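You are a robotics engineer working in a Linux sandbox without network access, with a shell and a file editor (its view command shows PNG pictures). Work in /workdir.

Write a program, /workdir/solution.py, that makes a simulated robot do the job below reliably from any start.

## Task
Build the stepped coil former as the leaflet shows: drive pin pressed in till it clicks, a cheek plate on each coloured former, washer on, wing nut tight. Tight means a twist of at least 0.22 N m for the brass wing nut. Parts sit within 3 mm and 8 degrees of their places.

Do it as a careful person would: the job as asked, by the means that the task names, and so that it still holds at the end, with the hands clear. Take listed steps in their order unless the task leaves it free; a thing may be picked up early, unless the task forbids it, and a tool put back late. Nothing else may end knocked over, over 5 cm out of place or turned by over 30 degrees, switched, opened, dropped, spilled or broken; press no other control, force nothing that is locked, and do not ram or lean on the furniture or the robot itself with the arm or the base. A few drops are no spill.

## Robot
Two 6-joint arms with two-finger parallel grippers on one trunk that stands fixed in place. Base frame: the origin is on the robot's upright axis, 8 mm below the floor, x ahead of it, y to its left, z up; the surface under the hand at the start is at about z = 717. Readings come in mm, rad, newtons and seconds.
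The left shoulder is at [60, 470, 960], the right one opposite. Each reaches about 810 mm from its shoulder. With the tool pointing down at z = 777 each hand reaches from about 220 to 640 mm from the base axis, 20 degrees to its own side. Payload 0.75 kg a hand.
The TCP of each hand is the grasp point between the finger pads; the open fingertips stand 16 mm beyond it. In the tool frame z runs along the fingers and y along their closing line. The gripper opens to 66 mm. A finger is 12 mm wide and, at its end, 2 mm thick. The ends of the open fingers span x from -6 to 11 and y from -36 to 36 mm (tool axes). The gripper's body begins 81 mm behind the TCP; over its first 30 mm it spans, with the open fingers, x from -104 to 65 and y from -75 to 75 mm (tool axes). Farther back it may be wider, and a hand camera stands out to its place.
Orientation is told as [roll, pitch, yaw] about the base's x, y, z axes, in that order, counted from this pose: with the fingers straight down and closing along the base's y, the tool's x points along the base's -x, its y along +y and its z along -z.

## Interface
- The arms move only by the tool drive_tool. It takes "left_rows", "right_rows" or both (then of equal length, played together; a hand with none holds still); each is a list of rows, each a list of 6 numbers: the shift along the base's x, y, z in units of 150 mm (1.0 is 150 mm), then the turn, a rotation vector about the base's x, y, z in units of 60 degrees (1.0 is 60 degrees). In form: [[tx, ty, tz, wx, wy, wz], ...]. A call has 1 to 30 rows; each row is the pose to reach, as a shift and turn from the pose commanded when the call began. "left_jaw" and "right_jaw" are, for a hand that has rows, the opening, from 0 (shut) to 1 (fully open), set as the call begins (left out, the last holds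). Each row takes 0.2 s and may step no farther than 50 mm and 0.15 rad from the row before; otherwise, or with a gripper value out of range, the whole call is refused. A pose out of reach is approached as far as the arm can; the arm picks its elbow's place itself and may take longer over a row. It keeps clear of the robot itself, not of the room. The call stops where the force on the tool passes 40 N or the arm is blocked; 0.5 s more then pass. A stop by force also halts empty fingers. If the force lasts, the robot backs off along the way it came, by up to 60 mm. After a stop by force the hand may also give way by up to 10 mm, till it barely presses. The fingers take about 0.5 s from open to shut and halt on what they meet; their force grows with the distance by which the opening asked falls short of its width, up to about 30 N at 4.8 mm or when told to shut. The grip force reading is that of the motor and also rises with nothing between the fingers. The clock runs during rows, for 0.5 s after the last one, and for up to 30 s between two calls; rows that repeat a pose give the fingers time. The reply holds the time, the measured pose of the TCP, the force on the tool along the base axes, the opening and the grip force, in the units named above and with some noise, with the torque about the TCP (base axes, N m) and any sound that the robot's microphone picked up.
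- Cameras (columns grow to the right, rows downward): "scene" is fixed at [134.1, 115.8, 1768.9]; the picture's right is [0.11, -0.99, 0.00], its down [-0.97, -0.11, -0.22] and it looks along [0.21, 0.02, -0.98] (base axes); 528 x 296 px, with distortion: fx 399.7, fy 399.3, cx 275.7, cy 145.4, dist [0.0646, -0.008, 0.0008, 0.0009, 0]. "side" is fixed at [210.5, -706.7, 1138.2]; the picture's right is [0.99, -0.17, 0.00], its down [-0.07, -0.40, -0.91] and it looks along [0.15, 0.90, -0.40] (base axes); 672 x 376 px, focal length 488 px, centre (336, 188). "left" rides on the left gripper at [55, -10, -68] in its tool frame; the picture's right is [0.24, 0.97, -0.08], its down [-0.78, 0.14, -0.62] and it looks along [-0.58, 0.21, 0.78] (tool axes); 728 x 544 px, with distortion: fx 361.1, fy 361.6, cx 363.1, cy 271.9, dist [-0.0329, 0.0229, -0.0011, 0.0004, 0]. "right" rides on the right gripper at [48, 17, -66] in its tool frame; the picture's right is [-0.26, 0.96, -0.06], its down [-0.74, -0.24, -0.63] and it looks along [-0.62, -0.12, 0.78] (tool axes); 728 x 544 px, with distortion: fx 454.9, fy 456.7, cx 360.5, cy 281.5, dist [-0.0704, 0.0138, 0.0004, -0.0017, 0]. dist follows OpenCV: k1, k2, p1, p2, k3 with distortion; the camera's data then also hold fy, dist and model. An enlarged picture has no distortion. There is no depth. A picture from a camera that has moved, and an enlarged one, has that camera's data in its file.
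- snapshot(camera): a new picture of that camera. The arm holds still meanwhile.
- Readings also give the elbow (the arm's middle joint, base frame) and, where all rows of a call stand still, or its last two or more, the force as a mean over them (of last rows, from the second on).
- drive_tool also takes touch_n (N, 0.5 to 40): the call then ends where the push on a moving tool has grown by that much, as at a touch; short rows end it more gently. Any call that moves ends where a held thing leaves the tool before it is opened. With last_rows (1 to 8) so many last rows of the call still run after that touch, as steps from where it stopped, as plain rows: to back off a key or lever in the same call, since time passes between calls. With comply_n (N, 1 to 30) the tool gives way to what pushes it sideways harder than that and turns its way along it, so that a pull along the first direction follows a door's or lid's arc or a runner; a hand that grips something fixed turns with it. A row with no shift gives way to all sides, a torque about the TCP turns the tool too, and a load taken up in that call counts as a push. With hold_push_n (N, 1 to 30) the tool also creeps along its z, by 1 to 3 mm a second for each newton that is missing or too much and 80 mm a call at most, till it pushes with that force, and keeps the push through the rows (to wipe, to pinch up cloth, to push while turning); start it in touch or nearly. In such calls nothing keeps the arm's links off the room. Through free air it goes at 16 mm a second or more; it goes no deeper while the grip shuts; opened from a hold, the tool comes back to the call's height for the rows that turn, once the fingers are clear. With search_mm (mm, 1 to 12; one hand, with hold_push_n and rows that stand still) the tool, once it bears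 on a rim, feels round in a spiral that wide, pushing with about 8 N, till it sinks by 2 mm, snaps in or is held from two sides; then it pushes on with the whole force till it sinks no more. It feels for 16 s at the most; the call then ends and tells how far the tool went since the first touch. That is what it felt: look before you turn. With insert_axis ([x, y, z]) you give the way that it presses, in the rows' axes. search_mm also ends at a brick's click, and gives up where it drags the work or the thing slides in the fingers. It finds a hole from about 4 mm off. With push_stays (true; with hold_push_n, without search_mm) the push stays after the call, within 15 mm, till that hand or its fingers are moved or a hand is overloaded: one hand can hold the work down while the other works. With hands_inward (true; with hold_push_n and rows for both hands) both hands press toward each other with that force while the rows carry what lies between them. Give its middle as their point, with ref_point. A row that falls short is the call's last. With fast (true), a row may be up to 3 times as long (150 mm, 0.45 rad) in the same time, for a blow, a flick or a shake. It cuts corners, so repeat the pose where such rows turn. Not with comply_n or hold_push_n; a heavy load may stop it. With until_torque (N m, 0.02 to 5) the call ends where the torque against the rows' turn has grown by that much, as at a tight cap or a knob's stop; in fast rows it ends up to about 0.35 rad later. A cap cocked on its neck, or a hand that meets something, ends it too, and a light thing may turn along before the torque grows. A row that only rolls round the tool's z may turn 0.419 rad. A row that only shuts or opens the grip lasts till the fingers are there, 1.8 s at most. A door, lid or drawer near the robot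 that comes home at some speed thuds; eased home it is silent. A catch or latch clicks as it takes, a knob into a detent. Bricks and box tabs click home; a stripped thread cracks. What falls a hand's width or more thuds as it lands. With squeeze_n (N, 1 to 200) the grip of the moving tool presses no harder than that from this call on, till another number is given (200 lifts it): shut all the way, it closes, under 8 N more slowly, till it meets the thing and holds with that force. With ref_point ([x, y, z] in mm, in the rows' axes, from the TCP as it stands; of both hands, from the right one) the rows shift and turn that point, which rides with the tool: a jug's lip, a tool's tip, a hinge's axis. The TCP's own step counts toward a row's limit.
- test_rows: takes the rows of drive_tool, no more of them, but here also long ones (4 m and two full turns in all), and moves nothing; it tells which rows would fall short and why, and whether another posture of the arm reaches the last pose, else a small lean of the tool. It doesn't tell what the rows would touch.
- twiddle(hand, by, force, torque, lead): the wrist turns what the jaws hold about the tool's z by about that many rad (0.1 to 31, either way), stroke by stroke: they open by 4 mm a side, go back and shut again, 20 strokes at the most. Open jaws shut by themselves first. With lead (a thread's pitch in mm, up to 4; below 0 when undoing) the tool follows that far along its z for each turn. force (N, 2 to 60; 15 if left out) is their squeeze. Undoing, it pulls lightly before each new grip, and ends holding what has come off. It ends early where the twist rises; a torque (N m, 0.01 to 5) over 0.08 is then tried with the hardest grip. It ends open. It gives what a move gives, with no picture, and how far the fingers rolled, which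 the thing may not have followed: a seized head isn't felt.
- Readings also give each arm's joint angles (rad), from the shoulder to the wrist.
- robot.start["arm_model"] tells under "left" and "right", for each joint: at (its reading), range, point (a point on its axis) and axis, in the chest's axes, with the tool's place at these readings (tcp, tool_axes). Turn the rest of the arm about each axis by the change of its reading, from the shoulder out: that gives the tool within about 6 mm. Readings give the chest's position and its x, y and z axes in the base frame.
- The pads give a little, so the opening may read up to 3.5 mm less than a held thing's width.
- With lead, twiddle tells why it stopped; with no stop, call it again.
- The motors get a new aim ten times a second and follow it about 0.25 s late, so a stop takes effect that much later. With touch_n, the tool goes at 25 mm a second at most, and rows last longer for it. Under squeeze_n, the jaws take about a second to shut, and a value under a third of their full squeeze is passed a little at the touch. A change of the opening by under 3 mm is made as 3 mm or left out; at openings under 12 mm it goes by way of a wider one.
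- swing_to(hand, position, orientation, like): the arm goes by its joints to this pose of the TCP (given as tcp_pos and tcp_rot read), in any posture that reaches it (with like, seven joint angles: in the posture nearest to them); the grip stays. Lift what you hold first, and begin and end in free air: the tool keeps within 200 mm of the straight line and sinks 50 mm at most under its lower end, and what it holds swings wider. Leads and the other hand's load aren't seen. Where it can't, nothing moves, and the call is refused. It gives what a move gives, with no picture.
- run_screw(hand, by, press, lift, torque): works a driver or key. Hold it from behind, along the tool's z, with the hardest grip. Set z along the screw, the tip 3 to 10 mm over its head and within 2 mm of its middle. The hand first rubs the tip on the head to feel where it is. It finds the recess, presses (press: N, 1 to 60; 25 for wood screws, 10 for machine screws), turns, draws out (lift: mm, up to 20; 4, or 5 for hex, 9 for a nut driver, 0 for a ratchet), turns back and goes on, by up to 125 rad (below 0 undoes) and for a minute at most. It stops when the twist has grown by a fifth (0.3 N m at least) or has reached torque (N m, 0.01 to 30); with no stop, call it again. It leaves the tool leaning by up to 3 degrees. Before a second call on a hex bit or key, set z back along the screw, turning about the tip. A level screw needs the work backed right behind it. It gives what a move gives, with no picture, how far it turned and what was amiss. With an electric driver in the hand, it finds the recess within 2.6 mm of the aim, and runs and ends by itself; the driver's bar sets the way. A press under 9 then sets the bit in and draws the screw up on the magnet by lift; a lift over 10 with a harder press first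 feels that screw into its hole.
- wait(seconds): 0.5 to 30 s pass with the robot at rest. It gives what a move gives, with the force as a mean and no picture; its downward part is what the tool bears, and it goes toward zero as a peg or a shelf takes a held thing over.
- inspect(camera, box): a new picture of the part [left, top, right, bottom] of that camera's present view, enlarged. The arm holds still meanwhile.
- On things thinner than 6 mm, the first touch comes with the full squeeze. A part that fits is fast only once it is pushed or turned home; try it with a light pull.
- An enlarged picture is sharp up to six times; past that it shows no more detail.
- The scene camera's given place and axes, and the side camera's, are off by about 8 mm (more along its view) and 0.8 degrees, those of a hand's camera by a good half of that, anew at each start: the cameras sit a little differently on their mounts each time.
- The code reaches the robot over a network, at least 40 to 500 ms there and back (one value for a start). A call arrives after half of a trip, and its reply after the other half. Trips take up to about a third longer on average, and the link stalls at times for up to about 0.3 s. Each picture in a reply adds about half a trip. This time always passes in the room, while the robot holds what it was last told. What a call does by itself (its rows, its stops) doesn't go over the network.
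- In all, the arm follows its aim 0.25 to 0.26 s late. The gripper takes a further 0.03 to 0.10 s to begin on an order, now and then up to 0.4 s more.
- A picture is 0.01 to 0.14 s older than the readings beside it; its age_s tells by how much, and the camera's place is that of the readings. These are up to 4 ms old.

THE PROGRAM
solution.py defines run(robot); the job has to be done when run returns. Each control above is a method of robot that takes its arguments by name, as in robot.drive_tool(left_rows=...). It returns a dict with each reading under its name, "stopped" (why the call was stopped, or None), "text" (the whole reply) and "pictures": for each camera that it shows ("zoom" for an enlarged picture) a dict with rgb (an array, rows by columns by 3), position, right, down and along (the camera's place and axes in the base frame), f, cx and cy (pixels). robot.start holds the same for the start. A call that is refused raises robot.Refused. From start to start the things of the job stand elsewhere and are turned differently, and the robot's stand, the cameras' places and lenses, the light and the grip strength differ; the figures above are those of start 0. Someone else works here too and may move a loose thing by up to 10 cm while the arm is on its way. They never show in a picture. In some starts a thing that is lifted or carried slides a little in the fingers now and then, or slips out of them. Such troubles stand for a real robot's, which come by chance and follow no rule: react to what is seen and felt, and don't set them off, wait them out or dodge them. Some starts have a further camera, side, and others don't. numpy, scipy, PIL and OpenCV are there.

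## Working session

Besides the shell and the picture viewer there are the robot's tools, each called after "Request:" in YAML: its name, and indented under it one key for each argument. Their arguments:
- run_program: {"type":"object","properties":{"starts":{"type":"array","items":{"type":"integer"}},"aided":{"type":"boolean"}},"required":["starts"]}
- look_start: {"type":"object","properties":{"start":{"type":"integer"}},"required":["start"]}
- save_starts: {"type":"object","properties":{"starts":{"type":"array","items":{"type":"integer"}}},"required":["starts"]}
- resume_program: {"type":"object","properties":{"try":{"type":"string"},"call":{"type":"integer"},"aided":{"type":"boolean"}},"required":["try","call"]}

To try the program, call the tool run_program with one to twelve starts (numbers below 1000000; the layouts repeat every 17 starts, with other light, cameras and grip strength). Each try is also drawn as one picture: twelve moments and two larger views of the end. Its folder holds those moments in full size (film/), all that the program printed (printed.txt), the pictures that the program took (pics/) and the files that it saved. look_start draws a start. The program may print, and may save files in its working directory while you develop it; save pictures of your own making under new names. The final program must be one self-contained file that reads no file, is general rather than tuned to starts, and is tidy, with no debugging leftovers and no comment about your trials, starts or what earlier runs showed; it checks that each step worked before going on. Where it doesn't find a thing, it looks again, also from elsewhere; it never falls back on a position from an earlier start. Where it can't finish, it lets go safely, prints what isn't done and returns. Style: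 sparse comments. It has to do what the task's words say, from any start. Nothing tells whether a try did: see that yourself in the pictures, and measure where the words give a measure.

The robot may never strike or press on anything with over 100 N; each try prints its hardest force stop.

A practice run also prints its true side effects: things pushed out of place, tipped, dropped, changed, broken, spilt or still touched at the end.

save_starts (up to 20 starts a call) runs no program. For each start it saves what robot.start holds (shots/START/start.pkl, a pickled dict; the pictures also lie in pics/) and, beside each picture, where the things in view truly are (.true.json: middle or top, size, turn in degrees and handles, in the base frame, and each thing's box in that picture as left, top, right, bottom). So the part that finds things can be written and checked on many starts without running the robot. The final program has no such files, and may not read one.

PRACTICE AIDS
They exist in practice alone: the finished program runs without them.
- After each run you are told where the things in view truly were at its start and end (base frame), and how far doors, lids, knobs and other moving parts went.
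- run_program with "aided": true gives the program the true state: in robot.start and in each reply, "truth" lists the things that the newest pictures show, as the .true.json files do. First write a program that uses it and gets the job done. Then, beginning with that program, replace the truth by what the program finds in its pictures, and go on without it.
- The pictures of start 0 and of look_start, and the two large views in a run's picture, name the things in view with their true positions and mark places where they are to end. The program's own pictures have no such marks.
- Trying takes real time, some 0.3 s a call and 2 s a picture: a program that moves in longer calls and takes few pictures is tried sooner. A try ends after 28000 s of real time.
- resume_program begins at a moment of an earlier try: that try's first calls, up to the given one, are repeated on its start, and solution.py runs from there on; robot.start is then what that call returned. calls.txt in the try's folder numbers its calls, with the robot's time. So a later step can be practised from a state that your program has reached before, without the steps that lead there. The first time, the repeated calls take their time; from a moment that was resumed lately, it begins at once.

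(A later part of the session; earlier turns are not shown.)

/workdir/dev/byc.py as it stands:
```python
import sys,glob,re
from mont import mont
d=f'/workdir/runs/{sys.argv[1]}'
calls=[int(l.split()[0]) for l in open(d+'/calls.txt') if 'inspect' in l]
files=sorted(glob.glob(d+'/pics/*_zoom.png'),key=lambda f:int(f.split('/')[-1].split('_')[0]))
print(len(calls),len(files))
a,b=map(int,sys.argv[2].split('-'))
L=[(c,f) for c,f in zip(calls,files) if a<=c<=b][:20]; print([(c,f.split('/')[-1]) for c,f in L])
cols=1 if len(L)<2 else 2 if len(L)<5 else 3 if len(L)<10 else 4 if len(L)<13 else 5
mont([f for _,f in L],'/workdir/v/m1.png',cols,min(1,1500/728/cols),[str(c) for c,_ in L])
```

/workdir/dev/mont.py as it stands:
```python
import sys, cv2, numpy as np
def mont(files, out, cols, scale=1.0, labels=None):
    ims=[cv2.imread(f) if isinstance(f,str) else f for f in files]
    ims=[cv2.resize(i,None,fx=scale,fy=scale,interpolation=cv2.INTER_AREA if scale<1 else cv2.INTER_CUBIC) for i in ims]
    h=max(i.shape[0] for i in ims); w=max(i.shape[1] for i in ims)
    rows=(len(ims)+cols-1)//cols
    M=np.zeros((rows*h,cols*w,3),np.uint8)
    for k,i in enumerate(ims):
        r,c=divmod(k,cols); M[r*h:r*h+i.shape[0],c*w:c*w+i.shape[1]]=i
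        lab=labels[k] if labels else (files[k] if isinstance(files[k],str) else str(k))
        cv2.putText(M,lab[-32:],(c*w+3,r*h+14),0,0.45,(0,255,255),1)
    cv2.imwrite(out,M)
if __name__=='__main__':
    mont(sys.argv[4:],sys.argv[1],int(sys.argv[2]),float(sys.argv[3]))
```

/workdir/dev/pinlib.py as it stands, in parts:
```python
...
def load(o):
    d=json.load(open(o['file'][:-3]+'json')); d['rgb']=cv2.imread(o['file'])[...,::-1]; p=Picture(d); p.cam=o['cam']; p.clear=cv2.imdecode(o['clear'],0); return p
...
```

Request:
run_program:
  starts: [120,54,56,57,59,67,68,70,72,75]

```text
start 120: the program ran to its end; ended at 2058 s after 866 calls; force stops 0; side effects: none; picture: runs/060_start120/film.png
truly, at the start (base frame, mm): mandrel foot middle [371.0, 20.0, 772.0], turned 25.0 degrees; white former middle [260.0, -163.0, 727.0], turned 10.0 degrees; brown cheek plate middle [364.0, 360.0, 732.0], turned 3.0 degrees; blue former middle [268.0, -267.0, 727.0], turned 78.0 degrees; brown cheek plate middle [368.0, 274.0, 732.0], turned 3.0 degrees; green former middle [347.0, -181.0, 727.0], turned 23.0 degrees; brown cheek plate middle [372.0, 188.0, 732.0], turned 3.0 degrees; yellow former middle [352.0, -341.0, 727.0], turned 130.0 degrees; brown cheek plate middle [240.0, 356.0, 732.0], turned 10.0 degrees; red former middle [386.0, -259.0, 727.0], turned 63.0 degrees; brown cheek plate middle [242.0, 264.0, 732.0], turned 167.0 degrees; wide washer middle [245.0, 182.0, 731.0], turned 111.0 degrees; drive pin middle [247.0, -316.0, 765.0], turned 88.0 degrees; brass wing nut middle [196.0, -320.0, 731.0], turned -179.0 degrees; coil former leaflet middle [648.0, -65.0, 847.0], turned -93.0 degrees; former board middle [300.0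, -247.0, 728.0], turned -92.0 degrees
truly, at the end (base frame, mm): mandrel foot middle [347.0, 9.0, 772.0], turned 38.0 degrees; white former middle [347.0, 9.0, 747.0], turned 38.0 degrees; brown cheek plate middle [347.0, 9.0, 799.0], turned -143.0 degrees; blue former middle [347.0, 9.0, 762.0], turned -143.0 degrees; brown cheek plate middle [347.0, 9.0, 769.0], turned -143.0 degrees; green former middle [347.0, 9.0, 777.0], turned -143.0 degrees; brown cheek plate middle [347.0, 9.0, 755.0], turned -142.0 degrees; yellow former middle [347.0, 9.0, 791.0], turned 37.0 degrees; brown cheek plate middle [347.0, 9.0, 814.0], turned -142.0 degrees; red former middle [347.0, 9.0, 806.0], turned -142.0 degrees; brown cheek plate middle [347.0, 9.0, 784.0], turned 37.0 degrees; wide washer middle [347.0, 9.0, 817.0], turned 135.0 degrees; drive pin middle [362.0, 20.0, 772.0], turned -67.0 degrees; brass wing nut middle [347.0, 9.0, 828.0], turned 174.0 degrees; cheek board middle [308.0, 267.0, 722.0], turned -89.0 degrees; former board middle [300.0, -247.0, 728.0], turned -92.0 degrees

start 54: the program ran to its end; ended at 1707 s after 765 calls; force stops 0; side effects: none; picture: runs/060_start54/film.png
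truly, at the start (base frame, mm): mandrel foot middle [456.0, 36.0, 760.0], turned 29.0 degrees; white former middle [458.0, -105.0, 713.0], turned 93.0 degrees; brown cheek plate middle [384.0, 385.0, 717.0], turned 6.0 degrees; blue former middle [329.0, -148.0, 713.0], turned 102.0 degrees; brown cheek plate middle [393.0, 298.0, 717.0], turned 6.0 degrees; green former middle [335.0, -234.0, 713.0], turned -56.0 degrees; brown cheek plate middle [402.0, 212.0, 717.0], turned 6.0 degrees; yellow former middle [423.0, -352.0, 713.0], turned -18.0 degrees; brown cheek plate middle [269.0, 379.0, 717.0], turned -19.0 degrees; red former middle [436.0, -287.0, 713.0], turned -53.0 degrees; brown cheek plate middle [280.0, 287.0, 717.0], turned -1.0 degrees; wide washer middle [286.0, 200.0, 717.0], turned 110.0 degrees; drive pin middle [335.0, -322.0, 752.0], turned -173.0 degrees; brass wing nut middle [359.0, -373.0, 711.0], turned -90.0 degrees; former board middle [381.0, -227.0, 714.0], turned -87.0 degrees; cheek board middle [335.0, 292.0, 708.0], turned -84.0 degrees
truly, at the end (base frame, mm): mandrel foot middle [334.0, 1.0, 760.0], turned 47.0 degrees; white former middle [334.0, 1.0, 734.0], turned 47.0 degrees; brown cheek plate middle [334.0, 1.0, 802.0], turned -133.0 degrees; blue former middle [334.0, 1.0, 749.0], turned 47.0 degrees; brown cheek plate middle [334.0, 1.0, 772.0], turned -133.0 degrees; green former middle [334.0, 2.0, 765.0], turned -133.0 degrees; brown cheek plate middle [334.0, 2.0, 742.0], turned -133.0 degrees; yellow former middle [334.0, 2.0, 780.0], turned 47.0 degrees; brown cheek plate middle [334.0, 2.0, 787.0], turned -133.0 degrees; red former middle [334.0, 1.0, 795.0], turned 47.0 degrees; brown cheek plate middle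 [334.0, 1.0, 757.0], turned -133.0 degrees; wide washer middle [334.0, 1.0, 806.0], turned 143.0 degrees; drive pin middle [347.0, 15.0, 760.0], turned -174.0 degrees; brass wing nut middle [334.0, 1.0, 818.0], turned 157.0 degrees; cheek board middle [335.0, 291.0, 708.0], turned -84.0 degrees; former board middle [381.0, -227.0, 714.0], turned -87.0 degrees

start 56: the program ran to its end; ended at 1556 s after 792 calls; force stops 0; side effects: none; picture: runs/060_start56/film.png
truly, at the start (base frame, mm): mandrel foot middle [514.0, 4.0, 765.0], turned -131.0 degrees; white former middle [368.0, -150.0, 716.0], turned 132.0 degrees; brown cheek plate middle [464.0, 365.0, 721.0], turned -9.0 degrees; blue former middle [495.0, -154.0, 716.0], turned -123.0 degrees; brown cheek plate middle [451.0, 281.0, 721.0], turned -9.0 degrees; green former middle [340.0, -239.0, 716.0], turned -71.0 degrees; brown cheek plate middle [438.0, 197.0, 721.0], turned -9.0 degrees; yellow former middle [455.0, -334.0, 716.0], turned 37.0 degrees; brown cheek plate middle [343.0, 384.0, 721.0], turned -9.0 degrees; red former middle [468.0, -242.0, 716.0], turned 3.0 degrees; brown cheek plate middle [326.0, 302.0, 721.0], turned -161.0 degrees; wide washer middle [317.0, 217.0, 720.0], turned -80.0 degrees; drive pin middle [369.0, -295.0, 757.0], turned 99.0 degrees; brass wing nut middle [370.0, -355.0, 721.0], turned 1.0 degrees; former board middle [407.0, -235.0, 717.0], turned -96.0 degrees; cheek board middle [391.0, 290.0, 711.0], turned -99.0 degrees
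truly, at the end (base frame, mm): mandrel foot middle [349.0, -1.0, 765.0], turned -117.0 degrees; white former middle [349.0, -1.0, 738.0], turned 63.0 degrees; brown cheek plate middle [349.0, -1.0, 793.0], turned 63.0 degrees; blue former middle [349.0, -1.0, 754.0], turned -117.0 degrees; brown cheek plate middle [349.0, -2.0, 762.0], turned 63.0 degrees; green former middle [349.0, -1.0, 770.0], turned -117.0 degrees; brown cheek plate middle [349.0, -1.0, 746.0], turned -117.0 degrees; yellow former middle [349.0, -1.0, 786.0], turned 63.0 degrees; brown cheek plate middle [349.0, -1.0, 809.0], turned 62.0 degrees; red former middle [349.0, -2.0, 801.0], turned 63.0 degrees; brown cheek plate middle [349.0, -1.0, 778.0], turned -117.0 degrees; wide washer middle [349.0, -1.0, 813.0], turned 2.0 degrees; drive pin middle [340.0, -19.0, 765.0], turned 138.0 degrees; brass wing nut middle [349.0, -1.0, 825.0], turned -5.0 degrees; cheek board middle [391.0, 290.0, 711.0], turned -99.0 degrees; former board middle [407.0, -235.0, 717.0], turned -96.0 degrees

start 57: the program ran to its end; ended at 1616 s after 814 calls; force stops 0; side effects: none; picture: runs/060_start57/film.png
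truly, at the start (base frame, mm): mandrel foot middle [357.0, 19.0, 771.0], turned -92.0 degrees; white former middle [299.0, -100.0, 724.0], turned 89.0 degrees; brown cheek plate middle [360.0, 350.0, 728.0], turned -1.0 degrees; blue former middle [382.0, -117.0, 724.0], turned -115.0 degrees; brown cheek plate middle [358.0, 256.0, 728.0], turned -1.0 degrees; green former middle [258.0, -235.0, 724.0], turned -119.0 degrees; brown cheek plate middle [357.0, 162.0, 728.0], turned -1.0 degrees; yellow former middle [267.0, -380.0, 721.0], turned -90.0 degrees; brown cheek plate middle [240.0, 349.0, 728.0], turned -14.0 degrees; red former middle [341.0, -245.0, 724.0], turned -161.0 degrees; brown cheek plate middle [240.0, 261.0, 728.0], turned 175.0 degrees; wide washer middle [236.0, 163.0, 727.0], turned -92.0 degrees; drive pin middle [235.0, -319.0, 764.0], turned 154.0 degrees; brass wing nut middle [352.0, -182.0, 729.0], turned -27.0 degrees; cheek board middle [298.0, 257.0, 718.0], turned -91.0 degrees; former board middle [302.0, -231.0, 725.0], turned -98.0 degrees
truly, at the end (base frame, mm): mandrel foot middle [358.0, 19.0, 771.0], turned -93.0 degrees; white former middle [358.0, 19.0, 745.0], turned -93.0 degrees; brown cheek plate middle [358.0, 19.0, 800.0], turned -93.0 degrees; blue former middle [358.0, 19.0, 761.0], turned 87.0 degrees; brown cheek plate middle [358.0, 19.0, 769.0], turned -93.0 degrees; green former middle [358.0, 19.0, 776.0], turned 87.0 degrees; brown cheek plate middle [358.0, 19.0, 753.0], turned -93.0 degrees; yellow former middle [358.0, 19.0, 792.0], turned 87.0 degrees; brown cheek plate middle [358.0, 19.0, 815.0], turned 86.0 degrees; red former middle [358.0, 19.0, 808.0], turned 87.0 degrees; brown cheek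 plate middle [358.0, 19.0, 784.0], turned -93.0 degrees; wide washer middle [357.0, 19.0, 819.0], turned 37.0 degrees; drive pin middle [357.0, -1.0, 772.0], turned -142.0 degrees; brass wing nut middle [358.0, 19.0, 831.0], turned 129.0 degrees; cheek board middle [298.0, 257.0, 718.0], turned -91.0 degrees; former board middle [302.0, -231.0, 725.0], turned -98.0 degrees

start 59: the program ran to its end; ended at 1418 s after 747 calls; force stops 0; side effects: none; picture: runs/060_start59/film.png
truly, at the start (base frame, mm): mandrel foot middle [358.0, 235.0, 772.0], turned -12.0 degrees; white former middle [390.0, 89.0, 725.0], turned 101.0 degrees; brown cheek plate middle [366.0, 571.0, 729.0], turned 5.0 degrees; blue former middle [313.0, 36.0, 725.0], turned -178.0 degrees; brown cheek plate middle [373.0, 477.0, 729.0], turned 5.0 degrees; green former middle [336.0, -38.0, 725.0], turned -143.0 degrees; brown cheek plate middle [381.0, 383.0, 729.0], turned 5.0 degrees; yellow former middle [417.0, -12.0, 725.0], turned -31.0 degrees; brown cheek plate middle [251.0, 565.0, 729.0], turned 13.0 degrees; red former middle [363.0, -147.0, 725.0], turned -12.0 degrees; brown cheek plate middle [255.0, 465.0, 729.0], turned 11.0 degrees; wide washer middle [264.0, 374.0, 728.0], turned -87.0 degrees; drive pin middle [364.0, -115.0, 765.0], turned 65.0 degrees; brass wing nut middle [309.0, -102.0, 730.0], turned -75.0 degrees; former board middle [385.0, -28.0, 726.0], turned -85.0 degrees; cheek board middle [315.0, 473.0, 719.0], turned -85.0 degrees
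truly, at the end (base frame, mm): mandrel foot middle [358.0, 235.0, 772.0], turned -12.0 degrees; white former middle [358.0, 235.0, 746.0], turned 168.0 degrees; brown cheek plate middle [358.0, 235.0, 800.0], turned -13.0 degrees; blue former middle [359.0, 235.0, 762.0], turned 168.0 degrees; brown cheek plate middle [359.0, 235.0, 770.0], turned -12.0 degrees; green former middle [358.0, 235.0, 777.0], turned 168.0 degrees; brown cheek plate middle [359.0, 235.0, 754.0], turned -12.0 degrees; yellow former middle [358.0, 235.0, 793.0], turned 167.0 degrees; brown cheek plate middle [359.0, 235.0, 816.0], turned -13.0 degrees; red former middle [358.0, 235.0, 808.0], turned -13.0 degrees; brown cheek plate middle [358.0, 235.0, 785.0], turned -12.0 degrees; wide washer middle [359.0, 235.0, 819.0], turned -136.0 degrees; drive pin middle [377.0, 231.0, 773.0], turned -142.0 degrees; brass wing nut middle [358.0, 235.0, 831.0], turned 34.0 degrees; cheek board middle [315.0, 473.0, 719.0], turned -85.0 degrees; copper wire middle [583.0, 628.0, 720.0]

start 67: the program ran to its end; ended at 1711 s after 780 calls; force stops 1, the hardest at 44 N; side effects: none; picture: runs/060_start67/film.png
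truly, at the start (base frame, mm): mandrel foot middle [384.0, 43.0, 766.0], turned -73.0 degrees; white former middle [347.0, -109.0, 718.0], turned -38.0 degrees; brown cheek plate middle [399.0, 389.0, 722.0], turned 1.0 degrees; blue former middle [269.0, -145.0, 718.0], turned 168.0 degrees; brown cheek plate middle [400.0, 298.0, 722.0], turned 1.0 degrees; green former middle [275.0, -228.0, 718.0], turned 94.0 degrees; brown cheek plate middle [401.0, 207.0, 722.0], turned 1.0 degrees; yellow former middle [412.0, -292.0, 718.0], turned 169.0 degrees; brown cheek plate middle [273.0, 389.0, 722.0], turned -2.0 degrees; red former middle [401.0, -193.0, 718.0], turned 72.0 degrees; brown cheek plate middle [281.0, 293.0, 722.0], turned 9.0 degrees; wide washer middle [278.0, 205.0, 722.0], turned 86.0 degrees; drive pin middle [322.0, -284.0, 758.0], turned 36.0 degrees; brass wing nut middle [295.0, -330.0, 723.0], turned 132.0 degrees; former board middle [336.0, -213.0, 719.0], turned -87.0 degrees; cheek board middle [339.0, 297.0, 712.0], turned -89.0 degrees
truly, at the end (base frame, mm): mandrel foot middle [318.0, 11.0, 766.0], turned -83.0 degrees; white former middle [318.0, 11.0, 740.0], turned -83.0 degrees; brown cheek plate middle [318.0, 11.0, 810.0], turned -83.0 degrees; blue former middle [318.0, 11.0, 755.0], turned -83.0 degrees; brown cheek plate middle [318.0, 11.0, 779.0], turned -84.0 degrees; green former middle [318.0, 11.0, 771.0], turned 97.0 degrees; brown cheek plate middle [318.0, 11.0, 748.0], turned -83.0 degrees; yellow former middle [318.0, 11.0, 787.0], turned -83.0 degrees; brown cheek plate middle [318.0, 11.0, 795.0], turned -83.0 degrees; red former middle [318.0, 11.0, 802.0], turned 97.0 degrees; brown cheek plate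 middle [318.0, 11.0, 763.0], turned -83.0 degrees; wide washer middle [319.0, 11.0, 814.0], turned 71.0 degrees; drive pin middle [321.0, -8.0, 766.0], turned 90.0 degrees; brass wing nut middle [318.0, 11.0, 826.0], turned -100.0 degrees; cheek board middle [339.0, 294.0, 712.0], turned -89.0 degrees; former board middle [340.0, -208.0, 719.0], turned -87.0 degrees

start 68: the program ran to its end; ended at 1723 s after 900 calls; force stops 0; side effects: none; picture: runs/060_start68/film.png
truly, at the start (base frame, mm): mandrel foot middle [371.0, 133.0, 777.0], turned 21.0 degrees; white former middle [279.0, 23.0, 731.0], turned -151.0 degrees; brown cheek plate middle [357.0, 507.0, 737.0], turned 4.0 degrees; blue former middle [382.0, 17.0, 731.0], turned -143.0 degrees; brown cheek plate middle [364.0, 417.0, 737.0], turned 4.0 degrees; green former middle [308.0, -109.0, 731.0], turned -61.0 degrees; brown cheek plate middle [371.0, 326.0, 737.0], turned 4.0 degrees; yellow former middle [305.0, -229.0, 723.0], turned -146.0 degrees; brown cheek plate middle [228.0, 499.0, 737.0], turned 12.0 degrees; red former middle [362.0, -98.0, 731.0], turned 142.0 degrees; brown cheek plate middle [241.0, 407.0, 737.0], turned -176.0 degrees; wide washer middle [248.0, 317.0, 736.0], turned 92.0 degrees; drive pin middle [305.0, -175.0, 770.0], turned 123.0 degrees; brass wing nut middle [249.0, -136.0, 736.0], turned 75.0 degrees; former board middle [337.0, -76.0, 732.0], turned -92.0 degrees; cheek board middle [303.0, 412.0, 726.0], turned -86.0 degrees
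truly, at the end (base frame, mm): mandrel foot middle [303.0, 131.0, 777.0], turned 39.0 degrees; white former middle [303.0, 131.0, 752.0], turned -141.0 degrees; brown cheek plate middle [303.0, 131.0, 820.0], turned -141.0 degrees; blue former middle [303.0, 131.0, 767.0], turned -141.0 degrees; brown cheek plate middle [303.0, 131.0, 790.0], turned -140.0 degrees; green former middle [303.0, 131.0, 782.0], turned 40.0 degrees; brown cheek plate middle [303.0, 131.0, 759.0], turned -141.0 degrees; yellow former middle [303.0, 131.0, 797.0], turned 40.0 degrees; brown cheek plate middle [303.0, 131.0, 805.0], turned 39.0 degrees; red former middle [303.0, 131.0, 813.0], turned 39.0 degrees; brown cheek plate middle [303.0, 131.0, 775.0], turned -141.0 degrees; wide washer middle [303.0, 131.0, 824.0], turned 64.0 degrees; drive pin middle [318.0, 143.0, 778.0], turned 4.0 degrees; brass wing nut middle [303.0, 131.0, 835.0], turned -126.0 degrees; cheek board middle [303.0, 412.0, 726.0], turned -85.0 degrees; copper wire middle [563.0, 565.0, 726.0]

start 70: the program ran to its end; ended at 1606 s after 856 calls; force stops 0; side effects: none; picture: runs/060_start70/film.png
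truly, at the start (base frame, mm): mandrel foot middle [431.0, 135.0, 766.0], turned -161.0 degrees; white former middle [309.0, -35.0, 721.0], turned -101.0 degrees; brown cheek plate middle [435.0, 495.0, 726.0], turned -8.0 degrees; blue former middle [425.0, -35.0, 721.0], turned 23.0 degrees; brown cheek plate middle [423.0, 411.0, 726.0], turned -8.0 degrees; green former middle [322.0, -131.0, 721.0], turned 87.0 degrees; brown cheek plate middle [411.0, 327.0, 726.0], turned -8.0 degrees; yellow former middle [360.0, -225.0, 721.0], turned -3.0 degrees; brown cheek plate middle [317.0, 515.0, 726.0], turned -5.0 degrees; red former middle [379.0, -111.0, 721.0], turned -122.0 degrees; brown cheek plate middle [304.0, 431.0, 726.0], turned 157.0 degrees; wide washer middle [293.0, 342.0, 726.0], turned -89.0 degrees; drive pin middle [308.0, -202.0, 759.0], turned 127.0 degrees; brass wing nut middle [280.0, -209.0, 725.0], turned 79.0 degrees; former board middle [344.0, -108.0, 722.0], turned -97.0 degrees; cheek board middle [365.0, 419.0, 716.0], turned -98.0 degrees
truly, at the end (base frame, mm): mandrel foot middle [297.0, 95.0, 766.0], turned -145.0 degrees; white former middle [297.0, 95.0, 741.0], turned -145.0 degrees; brown cheek plate middle [297.0, 95.0, 808.0], turned -144.0 degrees; blue former middle [297.0, 95.0, 756.0], turned 35.0 degrees; brown cheek plate middle [298.0, 95.0, 778.0], turned -145.0 degrees; green former middle [297.0, 95.0, 771.0], turned -145.0 degrees; brown cheek plate middle [297.0, 95.0, 749.0], turned -145.0 degrees; yellow former middle [297.0, 95.0, 786.0], turned -144.0 degrees; brown cheek plate middle [297.0, 95.0, 793.0], turned -144.0 degrees; red former middle [297.0, 95.0, 801.0], turned 36.0 degrees; brown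 cheek plate middle [297.0, 95.0, 764.0], turned 35.0 degrees; wide washer middle [297.0, 95.0, 811.0], turned -129.0 degrees; drive pin middle [282.0, 84.0, 766.0], turned -93.0 degrees; brass wing nut middle [297.0, 95.0, 823.0], turned 52.0 degrees; cheek board middle [365.0, 419.0, 716.0], turned -98.0 degrees; copper wire middle [665.0, 484.0, 716.0]

start 72: the program ran to its end; ended at 1783 s after 887 calls; force stops 0; side effects: none; picture: runs/060_start72/film.png
truly, at the start (base frame, mm): mandrel foot middle [371.0, 167.0, 769.0], turned -147.0 degrees; white former middle [397.0, -6.0, 721.0], turned -172.0 degrees; brown cheek plate middle [348.0, 529.0, 724.0], turned 6.0 degrees; blue former middle [298.0, -30.0, 721.0], turned 135.0 degrees; brown cheek plate middle [357.0, 445.0, 724.0], turned 6.0 degrees; green former middle [329.0, -105.0, 721.0], turned 157.0 degrees; brown cheek plate middle [366.0, 361.0, 724.0], turned 6.0 degrees; yellow former middle [424.0, -209.0, 721.0], turned -78.0 degrees; brown cheek plate middle [231.0, 518.0, 724.0], turned -169.0 degrees; red former middle [429.0, -73.0, 721.0], turned 153.0 degrees; brown cheek plate middle [243.0, 436.0, 724.0], turned -179.0 degrees; wide washer middle [248.0, 349.0, 723.0], turned -84.0 degrees; drive pin middle [370.0, -203.0, 761.0], turned 128.0 degrees; brass wing nut middle [309.0, -185.0, 726.0], turned 114.0 degrees; former board middle [378.0, -88.0, 722.0], turned -74.0 degrees; coil former leaflet middle [687.0, 160.0, 841.0], turned -84.0 degrees
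truly, at the end (base frame, mm): mandrel foot middle [286.0, 104.0, 769.0], turned -152.0 degrees; white former middle [286.0, 105.0, 742.0], turned -152.0 degrees; brown cheek plate middle [286.0, 104.0, 813.0], turned 28.0 degrees; blue former middle [286.0, 105.0, 758.0], turned -152.0 degrees; brown cheek plate middle [286.0, 105.0, 782.0], turned 28.0 degrees; green former middle [286.0, 105.0, 774.0], turned -152.0 degrees; brown cheek plate middle [286.0, 105.0, 750.0], turned 28.0 degrees; yellow former middle [286.0, 105.0, 790.0], turned -152.0 degrees; brown cheek plate middle [286.0, 105.0, 797.0], turned 28.0 degrees; red former middle [286.0, 104.0, 805.0], turned -152.0 degrees; brown cheek plate middle [286.0, 105.0, 766.0], turned 28.0 degrees; wide washer middle [286.0, 104.0, 817.0], turned -128.0 degrees; drive pin middle [268.0, 95.0, 769.0], turned 126.0 degrees; brass wing nut middle [286.0, 104.0, 829.0], turned 161.0 degrees; cheek board middle [299.0, 438.0, 714.0], turned -84.0 degrees; copper wire middle [569.0, 582.0, 715.0]

start 75: the program ran to its end; ended at 1628 s after 774 calls; force stops 0; side effects: none; picture: runs/060_start75/film.png
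truly, at the start (base frame, mm): mandrel foot middle [488.0, 38.0, 772.0], turned 30.0 degrees; white former middle [425.0, -136.0, 724.0], turned 170.0 degrees; brown cheek plate middle [466.0, 355.0, 730.0], turned -5.0 degrees; blue former middle [304.0, -89.0, 724.0], turned -37.0 degrees; brown cheek plate middle [458.0, 266.0, 730.0], turned -5.0 degrees; green former middle [323.0, -362.0, 716.0], turned 171.0 degrees; brown cheek plate middle [449.0, 177.0, 730.0], turned -5.0 degrees; yellow former middle [337.0, -225.0, 724.0], turned -152.0 degrees; brown cheek plate middle [349.0, 362.0, 730.0], turned 155.0 degrees; red former middle [422.0, -223.0, 724.0], turned 113.0 degrees; brown cheek plate middle [337.0, 281.0, 730.0], turned 174.0 degrees; wide washer middle [329.0, 188.0, 729.0], turned 114.0 degrees; drive pin middle [333.0, -263.0, 764.0], turned -62.0 degrees; brass wing nut middle [251.0, -279.0, 729.0], turned -67.0 degrees; former board middle [357.0, -197.0, 725.0], turned -95.0 degrees; cheek board middle [399.0, 272.0, 719.0], turned -95.0 degrees
truly, at the end (base frame, mm): mandrel foot middle [336.0, 32.0, 772.0], turned 15.0 degrees; white former middle [336.0, 32.0, 746.0], turned -165.0 degrees; brown cheek plate middle [336.0, 32.0, 816.0], turned 13.0 degrees; blue former middle [336.0, 32.0, 761.0], turned -165.0 degrees; brown cheek plate middle [336.0, 32.0, 785.0], turned 15.0 degrees; green former middle [336.0, 32.0, 777.0], turned 15.0 degrees; brown cheek plate middle [336.0, 31.0, 753.0], turned 15.0 degrees; yellow former middle [336.0, 32.0, 793.0], turned 15.0 degrees; brown cheek plate middle [336.0, 32.0, 800.0], turned -165.0 degrees; red former middle [336.0, 31.0, 808.0], turned 15.0 degrees; brown cheek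 plate middle [336.0, 32.0, 769.0], turned -165.0 degrees; wide washer middle [336.0, 32.0, 819.0], turned 76.0 degrees; drive pin middle [355.0, 37.0, 772.0], turned 177.0 degrees; brass wing nut middle [336.0, 32.0, 832.0], turned 174.0 degrees; cheek board middle [399.0, 272.0, 719.0], turned -95.0 degrees; former board middle [357.0, -197.0, 725.0], turned -95.0 degrees
```

```bash
cd /workdir/runs/060_start67 && cat printed.txt; grep -n -i -E "stop|force" calls.txt | cut -c1-260 | head; sed -n 1,3p calls.txt | cut -c1-200; cat ../060_*/printed.txt | wc -c
```

```text
1 4.0 s drive_tool
2 8.2 s drive_tool
3 8.5 s inspect
0
```

View /workdir/runs/060_start67/film.png

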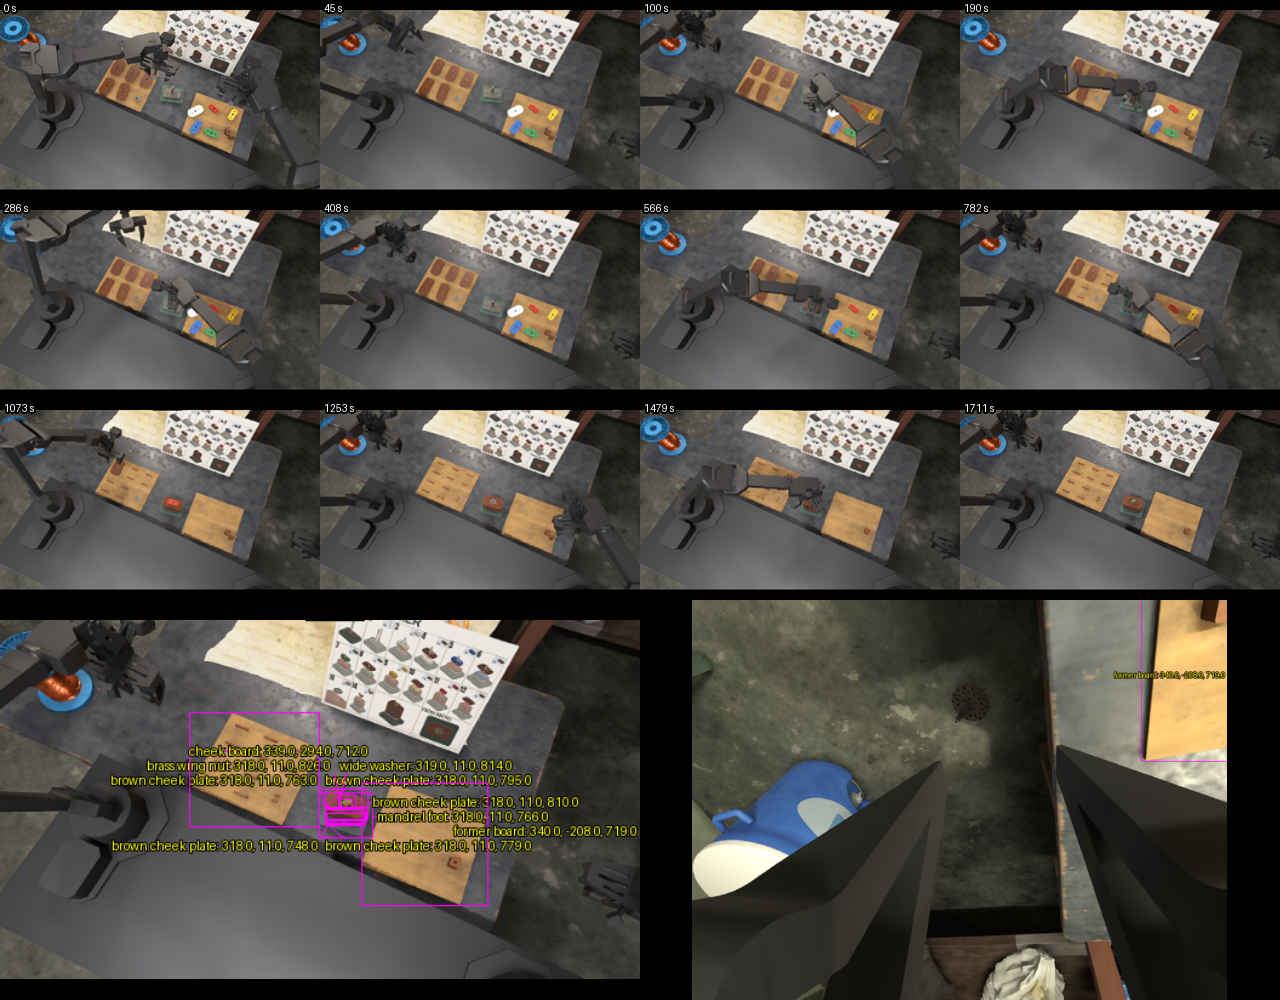

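```bash
cd /workdir/runs/060_start67 && python3 - <<'E'
import glob,json
L=[l.split() for l in open('calls.txt')]
calls=[(int(l[0]),l[1]) for l in L if 'inspect' in l]
files=sorted(glob.glob('pics/*_zoom.json'),key=lambda f:int(f.split('/')[-1].split('_')[0]))
print(len(calls),len(files), set(' '.join(l[3:]) for l in L))
d=json.load(open(files[0])); print(d.keys())
out=[]
for (c,t),f in zip(calls,files):
    d=json.load(open(f)); p=d.get('position') or d.get('position_mm')
    if c>45: out.append(f"{c}:{p[0]:.0f},{p[1]:.0f},{p[2]:.0f}")
print('  '.join(out))
E
```

```text
143 143 {'inspect', 'test_rows', 'drive_tool'}
dict_keys(['position', 'right', 'down', 'along', 'f', 'cx', 'cy', 'age_s'])
46:322,-332,983  48:367,-155,1000  50:304,-28,983  56:335,67,898  58:335,66,854  76:236,23,1000  78:222,68,1001  80:272,50,1008  85:273,-309,944  87:272,-308,905  94:273,-308,915  98:300,-62,960  103:506,334,991  104:328,-62,918  109:506,334,991  110:327,-61,916  120:506,334,991  121:318,-63,890  129:267,-5,929  132:338,28,934  152:267,-5,928  155:336,29,934  162:386,-150,873  164:385,-151,828  171:385,-151,838  175:250,-43,932  177:316,-46,929  196:316,-44,948  201:344,187,868  203:344,183,824  210:346,184,833  214:341,51,921  216:292,51,914  235:291,52,935  240:218,-122,871  242:216,-124,824  250:216,-124,834  255:252,-44,932  257:317,-45,926  274:316,-44,945  279:227,266,868  281:227,266,826  290:227,266,835  294:339,53,921  296:292,55,913  311:292,55,935  316:269,-282,873  318:268,-284,828  326:271,-282,839  330:264,-43,933  332:314,-46,926  344:314,-44,945  349:344,277,869  351:345,276,825  359:343,278,834  363:341,52,921  365:292,55,917  379:291,56,938  384:360,-269,871  386:359,-271,827  394:359,-270,838  399:236,-45,932  401:315,-45,927  413:315,-45,946  418:216,373,869  420:217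,371,827  427:216,372,837  431:222,14,921  433:291,54,914  445:292,54,936  450:375,-243,872  452:374,-240,828  460:374,-241,838  464:283,-26,934  466:316,-44,928  480:315,-43,948  485:342,369,870  487:344,368,825  494:343,368,836  498:235,22,921  500:291,54,913  512:291,54,934  516:227,227,868  518:226,225,826  525:227,228,838  529:291,31,922  531:275,43,914  540:273,42,934  545:296,-316,888  547:297,-316,843  554:297,-316,855  559:276,48,1006  561:224,63,1000  563:238,20,999  566:273,-356,1021  568:260,-328,1024  570:268,-300,1024  574:297,-315,886  576:297,-315,844  586:276,48,1007  588:224,64,1001  590:237,20,1000  593:273,-356,1022  595:258,-328,1023  597:268,-301,1024  601:301,-310,887  603:299,-310,843  609:300,-311,855  613:308,-8,944  615:325,22,938  620:326,20,927  627:264,34,937  636:368,-10,920  646:368,-10,919  655:368,-8,910  664:368,-12,918  671:371,-10,921  682:369,-10,915  692:368,-13,914  699:368,-11,916  708:367,-10,912  716:369,-10,912  724:368,-11,911  733:369,-11,913  756:369,-0,911  776:348,46,910
```

```bash
cd /workdir/dev && python3 byc.py 060_start67 545-609 | cut -c1-100; sed -n 545,586p ../runs/060_start67/calls.txt | tr '\n' ';'
```

```text
143 143
[(545, '594_zoom.png'), (547, '597_zoom.png'), (554, '604_zoom.png'), (559, '609_zoom.png'), (561, '
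545 1188.2 s inspect;546 1190.5 s drive_tool;547 1190.8 s inspect;548 1192.5 s drive_tool;549 1193.7 s drive_tool;550 1194.9 s drive_tool;551 1196.9 s drive_tool;552 1199.0 s drive_tool;553 1201.0 s drive_tool;554 1201.3 s inspect;555 1207.6 s drive_tool;556 1211.8 s drive_tool;557 1218.0 s drive_tool;558 1219.4 s drive_tool;559 1219.7 s inspect;560 1223.2 s drive_tool;561 1223.5 s inspect;562 1227.0 s drive_tool;563 1227.3 s inspect;564 1244.1 s drive_tool;565 1249.2 s drive_tool;566 1249.5 s inspect;567 1253.0 s drive_tool;568 1253.3 s inspect;569 1256.8 s drive_tool;570 1257.1 s inspect;571 1269.6 s test_rows;572 1273.2 s drive_tool;573 1275.0 s drive_tool;574 1275.3 s inspect;575 1277.6 s drive_tool;576 1277.9 s inspect;577 1281.6 s drive_tool;578 1282.8 s drive_tool;579 1284.0 s drive_tool;580 1285.9 s drive_tool;581 1288.4 s drive_tool;582 1294.6 s drive_tool;583 1298.8 s drive_tool;584 1305.1 s drive_tool;585 1306.5 s drive_tool;586 1306.7 s inspect;
```

View /workdir/v/m1.png

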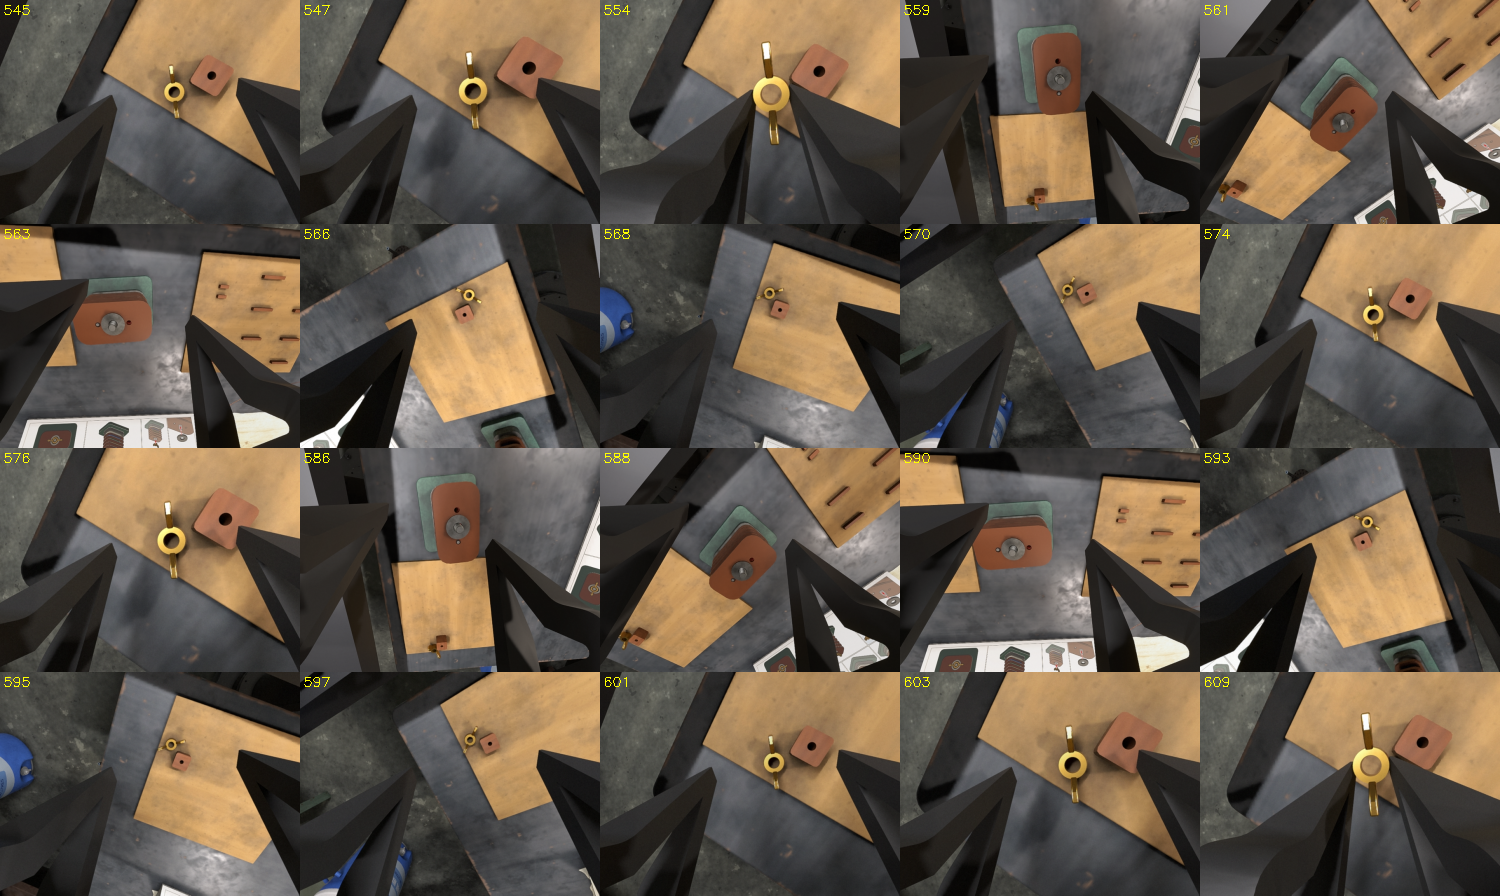

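```bash
cd /workdir && cat > solution.py <<'E'
def run(robot):
    print(robot.start['text'][:900])
    print({k: robot.start[k] for k in robot.start if k.startswith('right') or k == 'stopped'})
    robot.snapshot(camera='right')
E
```

```text
(no output)
```

Request:
resume_program:
  try: "060_start67"
  call: 580
  aided: true

```text
start 67: the program ran to its end; ended at 1286 s after 1 calls; force stops 1, the hardest at 44 N; side effects: former board is still touched; former nut was dropped, not set down; picture: runs/061_start67/film.png
truly, at the start (base frame, mm): mandrel foot middle [384.0, 43.0, 766.0], turned -73.0 degrees; white former middle [347.0, -109.0, 718.0], turned -38.0 degrees; brown cheek plate middle [399.0, 389.0, 722.0], turned 1.0 degrees; blue former middle [269.0, -145.0, 718.0], turned 168.0 degrees; brown cheek plate middle [400.0, 298.0, 722.0], turned 1.0 degrees; green former middle [275.0, -228.0, 718.0], turned 94.0 degrees; brown cheek plate middle [401.0, 207.0, 722.0], turned 1.0 degrees; yellow former middle [412.0, -292.0, 718.0], turned 169.0 degrees; brown cheek plate middle [273.0, 389.0, 722.0], turned -2.0 degrees; red former middle [401.0, -193.0, 718.0], turned 72.0 degrees; brown cheek plate middle [281.0, 293.0, 722.0], turned 9.0 degrees; wide washer middle [278.0, 205.0, 722.0], turned 86.0 degrees; drive pin middle [322.0, -284.0, 758.0], turned 36.0 degrees; brass wing nut middle [295.0, -330.0, 723.0], turned 132.0 degrees; former board middle [336.0, -213.0, 719.0], turned -87.0 degrees; cheek board middle [339.0, 297.0, 712.0], turned -89.0 degrees
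truly, at the end (base frame, mm): mandrel foot middle [318.0, 11.0, 766.0], turned -83.0 degrees; white former middle [318.0, 11.0, 740.0], turned -83.0 degrees; brown cheek plate middle [318.0, 11.0, 810.0], turned -83.0 degrees; blue former middle [318.0, 11.0, 755.0], turned -83.0 degrees; brown cheek plate middle [318.0, 11.0, 778.0], turned -84.0 degrees; green former middle [318.0, 11.0, 771.0], turned 97.0 degrees; brown cheek plate middle [318.0, 11.0, 747.0], turned -83.0 degrees; yellow former middle [318.0, 11.0, 786.0], turned -83.0 degrees; brown cheek plate middle [318.0, 11.0, 794.0], turned -83.0 degrees; red former middle [318.0, 11.0, 802.0], turned 97.0 degrees; brown cheek plate middle [318.0, 11.0, 763.0], turned -83.0 degrees; wide washer middle [318.0, 11.0, 813.0], turned 72.0 degrees; drive pin middle [321.0, -8.0, 766.0], turned 90.0 degrees; brass wing nut middle [295.0, -328.0, 723.0], turned 130.0 degrees; former board middle [336.0, -213.0, 719.0], turned -87.0 degrees; cheek board middle [339.0, 294.0, 712.0], turned -89.0 degrees
clock: 1285.9
left_tcp_pos: [312.9, 493.3, 975.6]
left_tcp_rot: [0.079, -0.033, -0.059]
left_force: [2.1, 0.2, 0.9]
left_ft_torque: [0.0, 0.08, 0.01]
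left_width: 65.9
left_grasp_force: 0.2
left_joint angles: [-0.033, -0.33, 0.0, 2.201, -0.079, 1.232, -0.066]
left_elbow: [19.1, 469.0, 1263.0]
right_tcp_pos: [299.6, -337.0, 743.2]
right_tcp_rot: [-0.026, 0.517, -0.839]
right_force: [-2.1, -1.5, 4.9]
right_ft_torque: [0.17, -0.07, -0.01]
right_width: 29.3
right_grasp_force: 0.0
right_joint angles: [0.201, 0.51, 0.0, 2.231, 0.611, 0.805, 0.515]
right_elbow: [254.1, -431.0, 1193.0]
right joints allow a turn about the tool's z of: [2.443, -3.491]
chest position: [-0.0, 0.1, 959.9]
chest axes: [[1.0, 0.0, 0.0001], [0.0, 1.0, 0.0], [-0.0001, 0.0, 1.0]]
stops so far: 1, the hardest at 44 N
stopped in row 6 (right hand): the force on the tool passed its limit at 44 N (the readings are from after t
{'stopped': 'stopped in row 6 (right hand): the force on the tool passed its limit at 44 N (the readings are from after the stop); the commanded pose is now the measured one', 'right_tcp_pos': [299.6, -337.0, 743.2], 'right_tcp_rot': [-0.026, 0.517, -0.839], 'right_force': [-2.1, -1.5, 4.9], 'right_ft_torque': [0.17, -0.07, -0.01], 'right_width': 29.3, 'right_grasp_force': 0.0, 'right_joint angles': [0.201, 0.51, 0.0, 2.231, 0.611, 0.805, 0.515], 'right_elbow': [254.1, -431.0, 1193.0], "right joints allow a turn about the tool's z of": [2.443, -3.491]}
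```

```bash
cd /workdir && cp final_060.py solution.py; ls runs | tail -2; ls runs/061_start67/pics | tail -4
```

```text
060_start75
061_start67
633_right.json
633_right.png
```

View /workdir/runs/061_start67/pics/633_right.png

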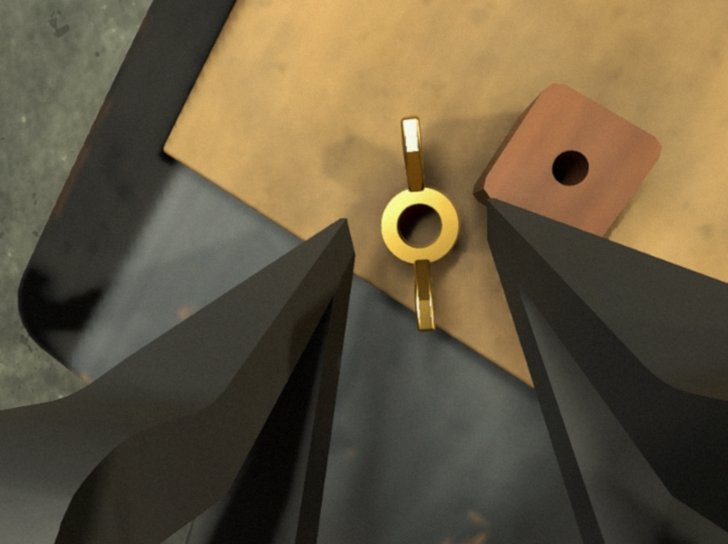

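```bash
cd /workdir && grep -n "block" src/p4.py src/p5.py src/p6.py; cmp solution.py final_060.py && echo restored
```

```text
src/p4.py:7:READY = {**dict.fromkeys(FORMERS, 20), 'cheek': 22, 'washer': 21, 'nut': 20, 'lying nut': 7, 'block': 30,
src/p4.py:198:        for group, others in ((FORMERS, ('mandrel', 'block', 'nut', 'pin')), (('cheek',), ('washer',))):
restored
```

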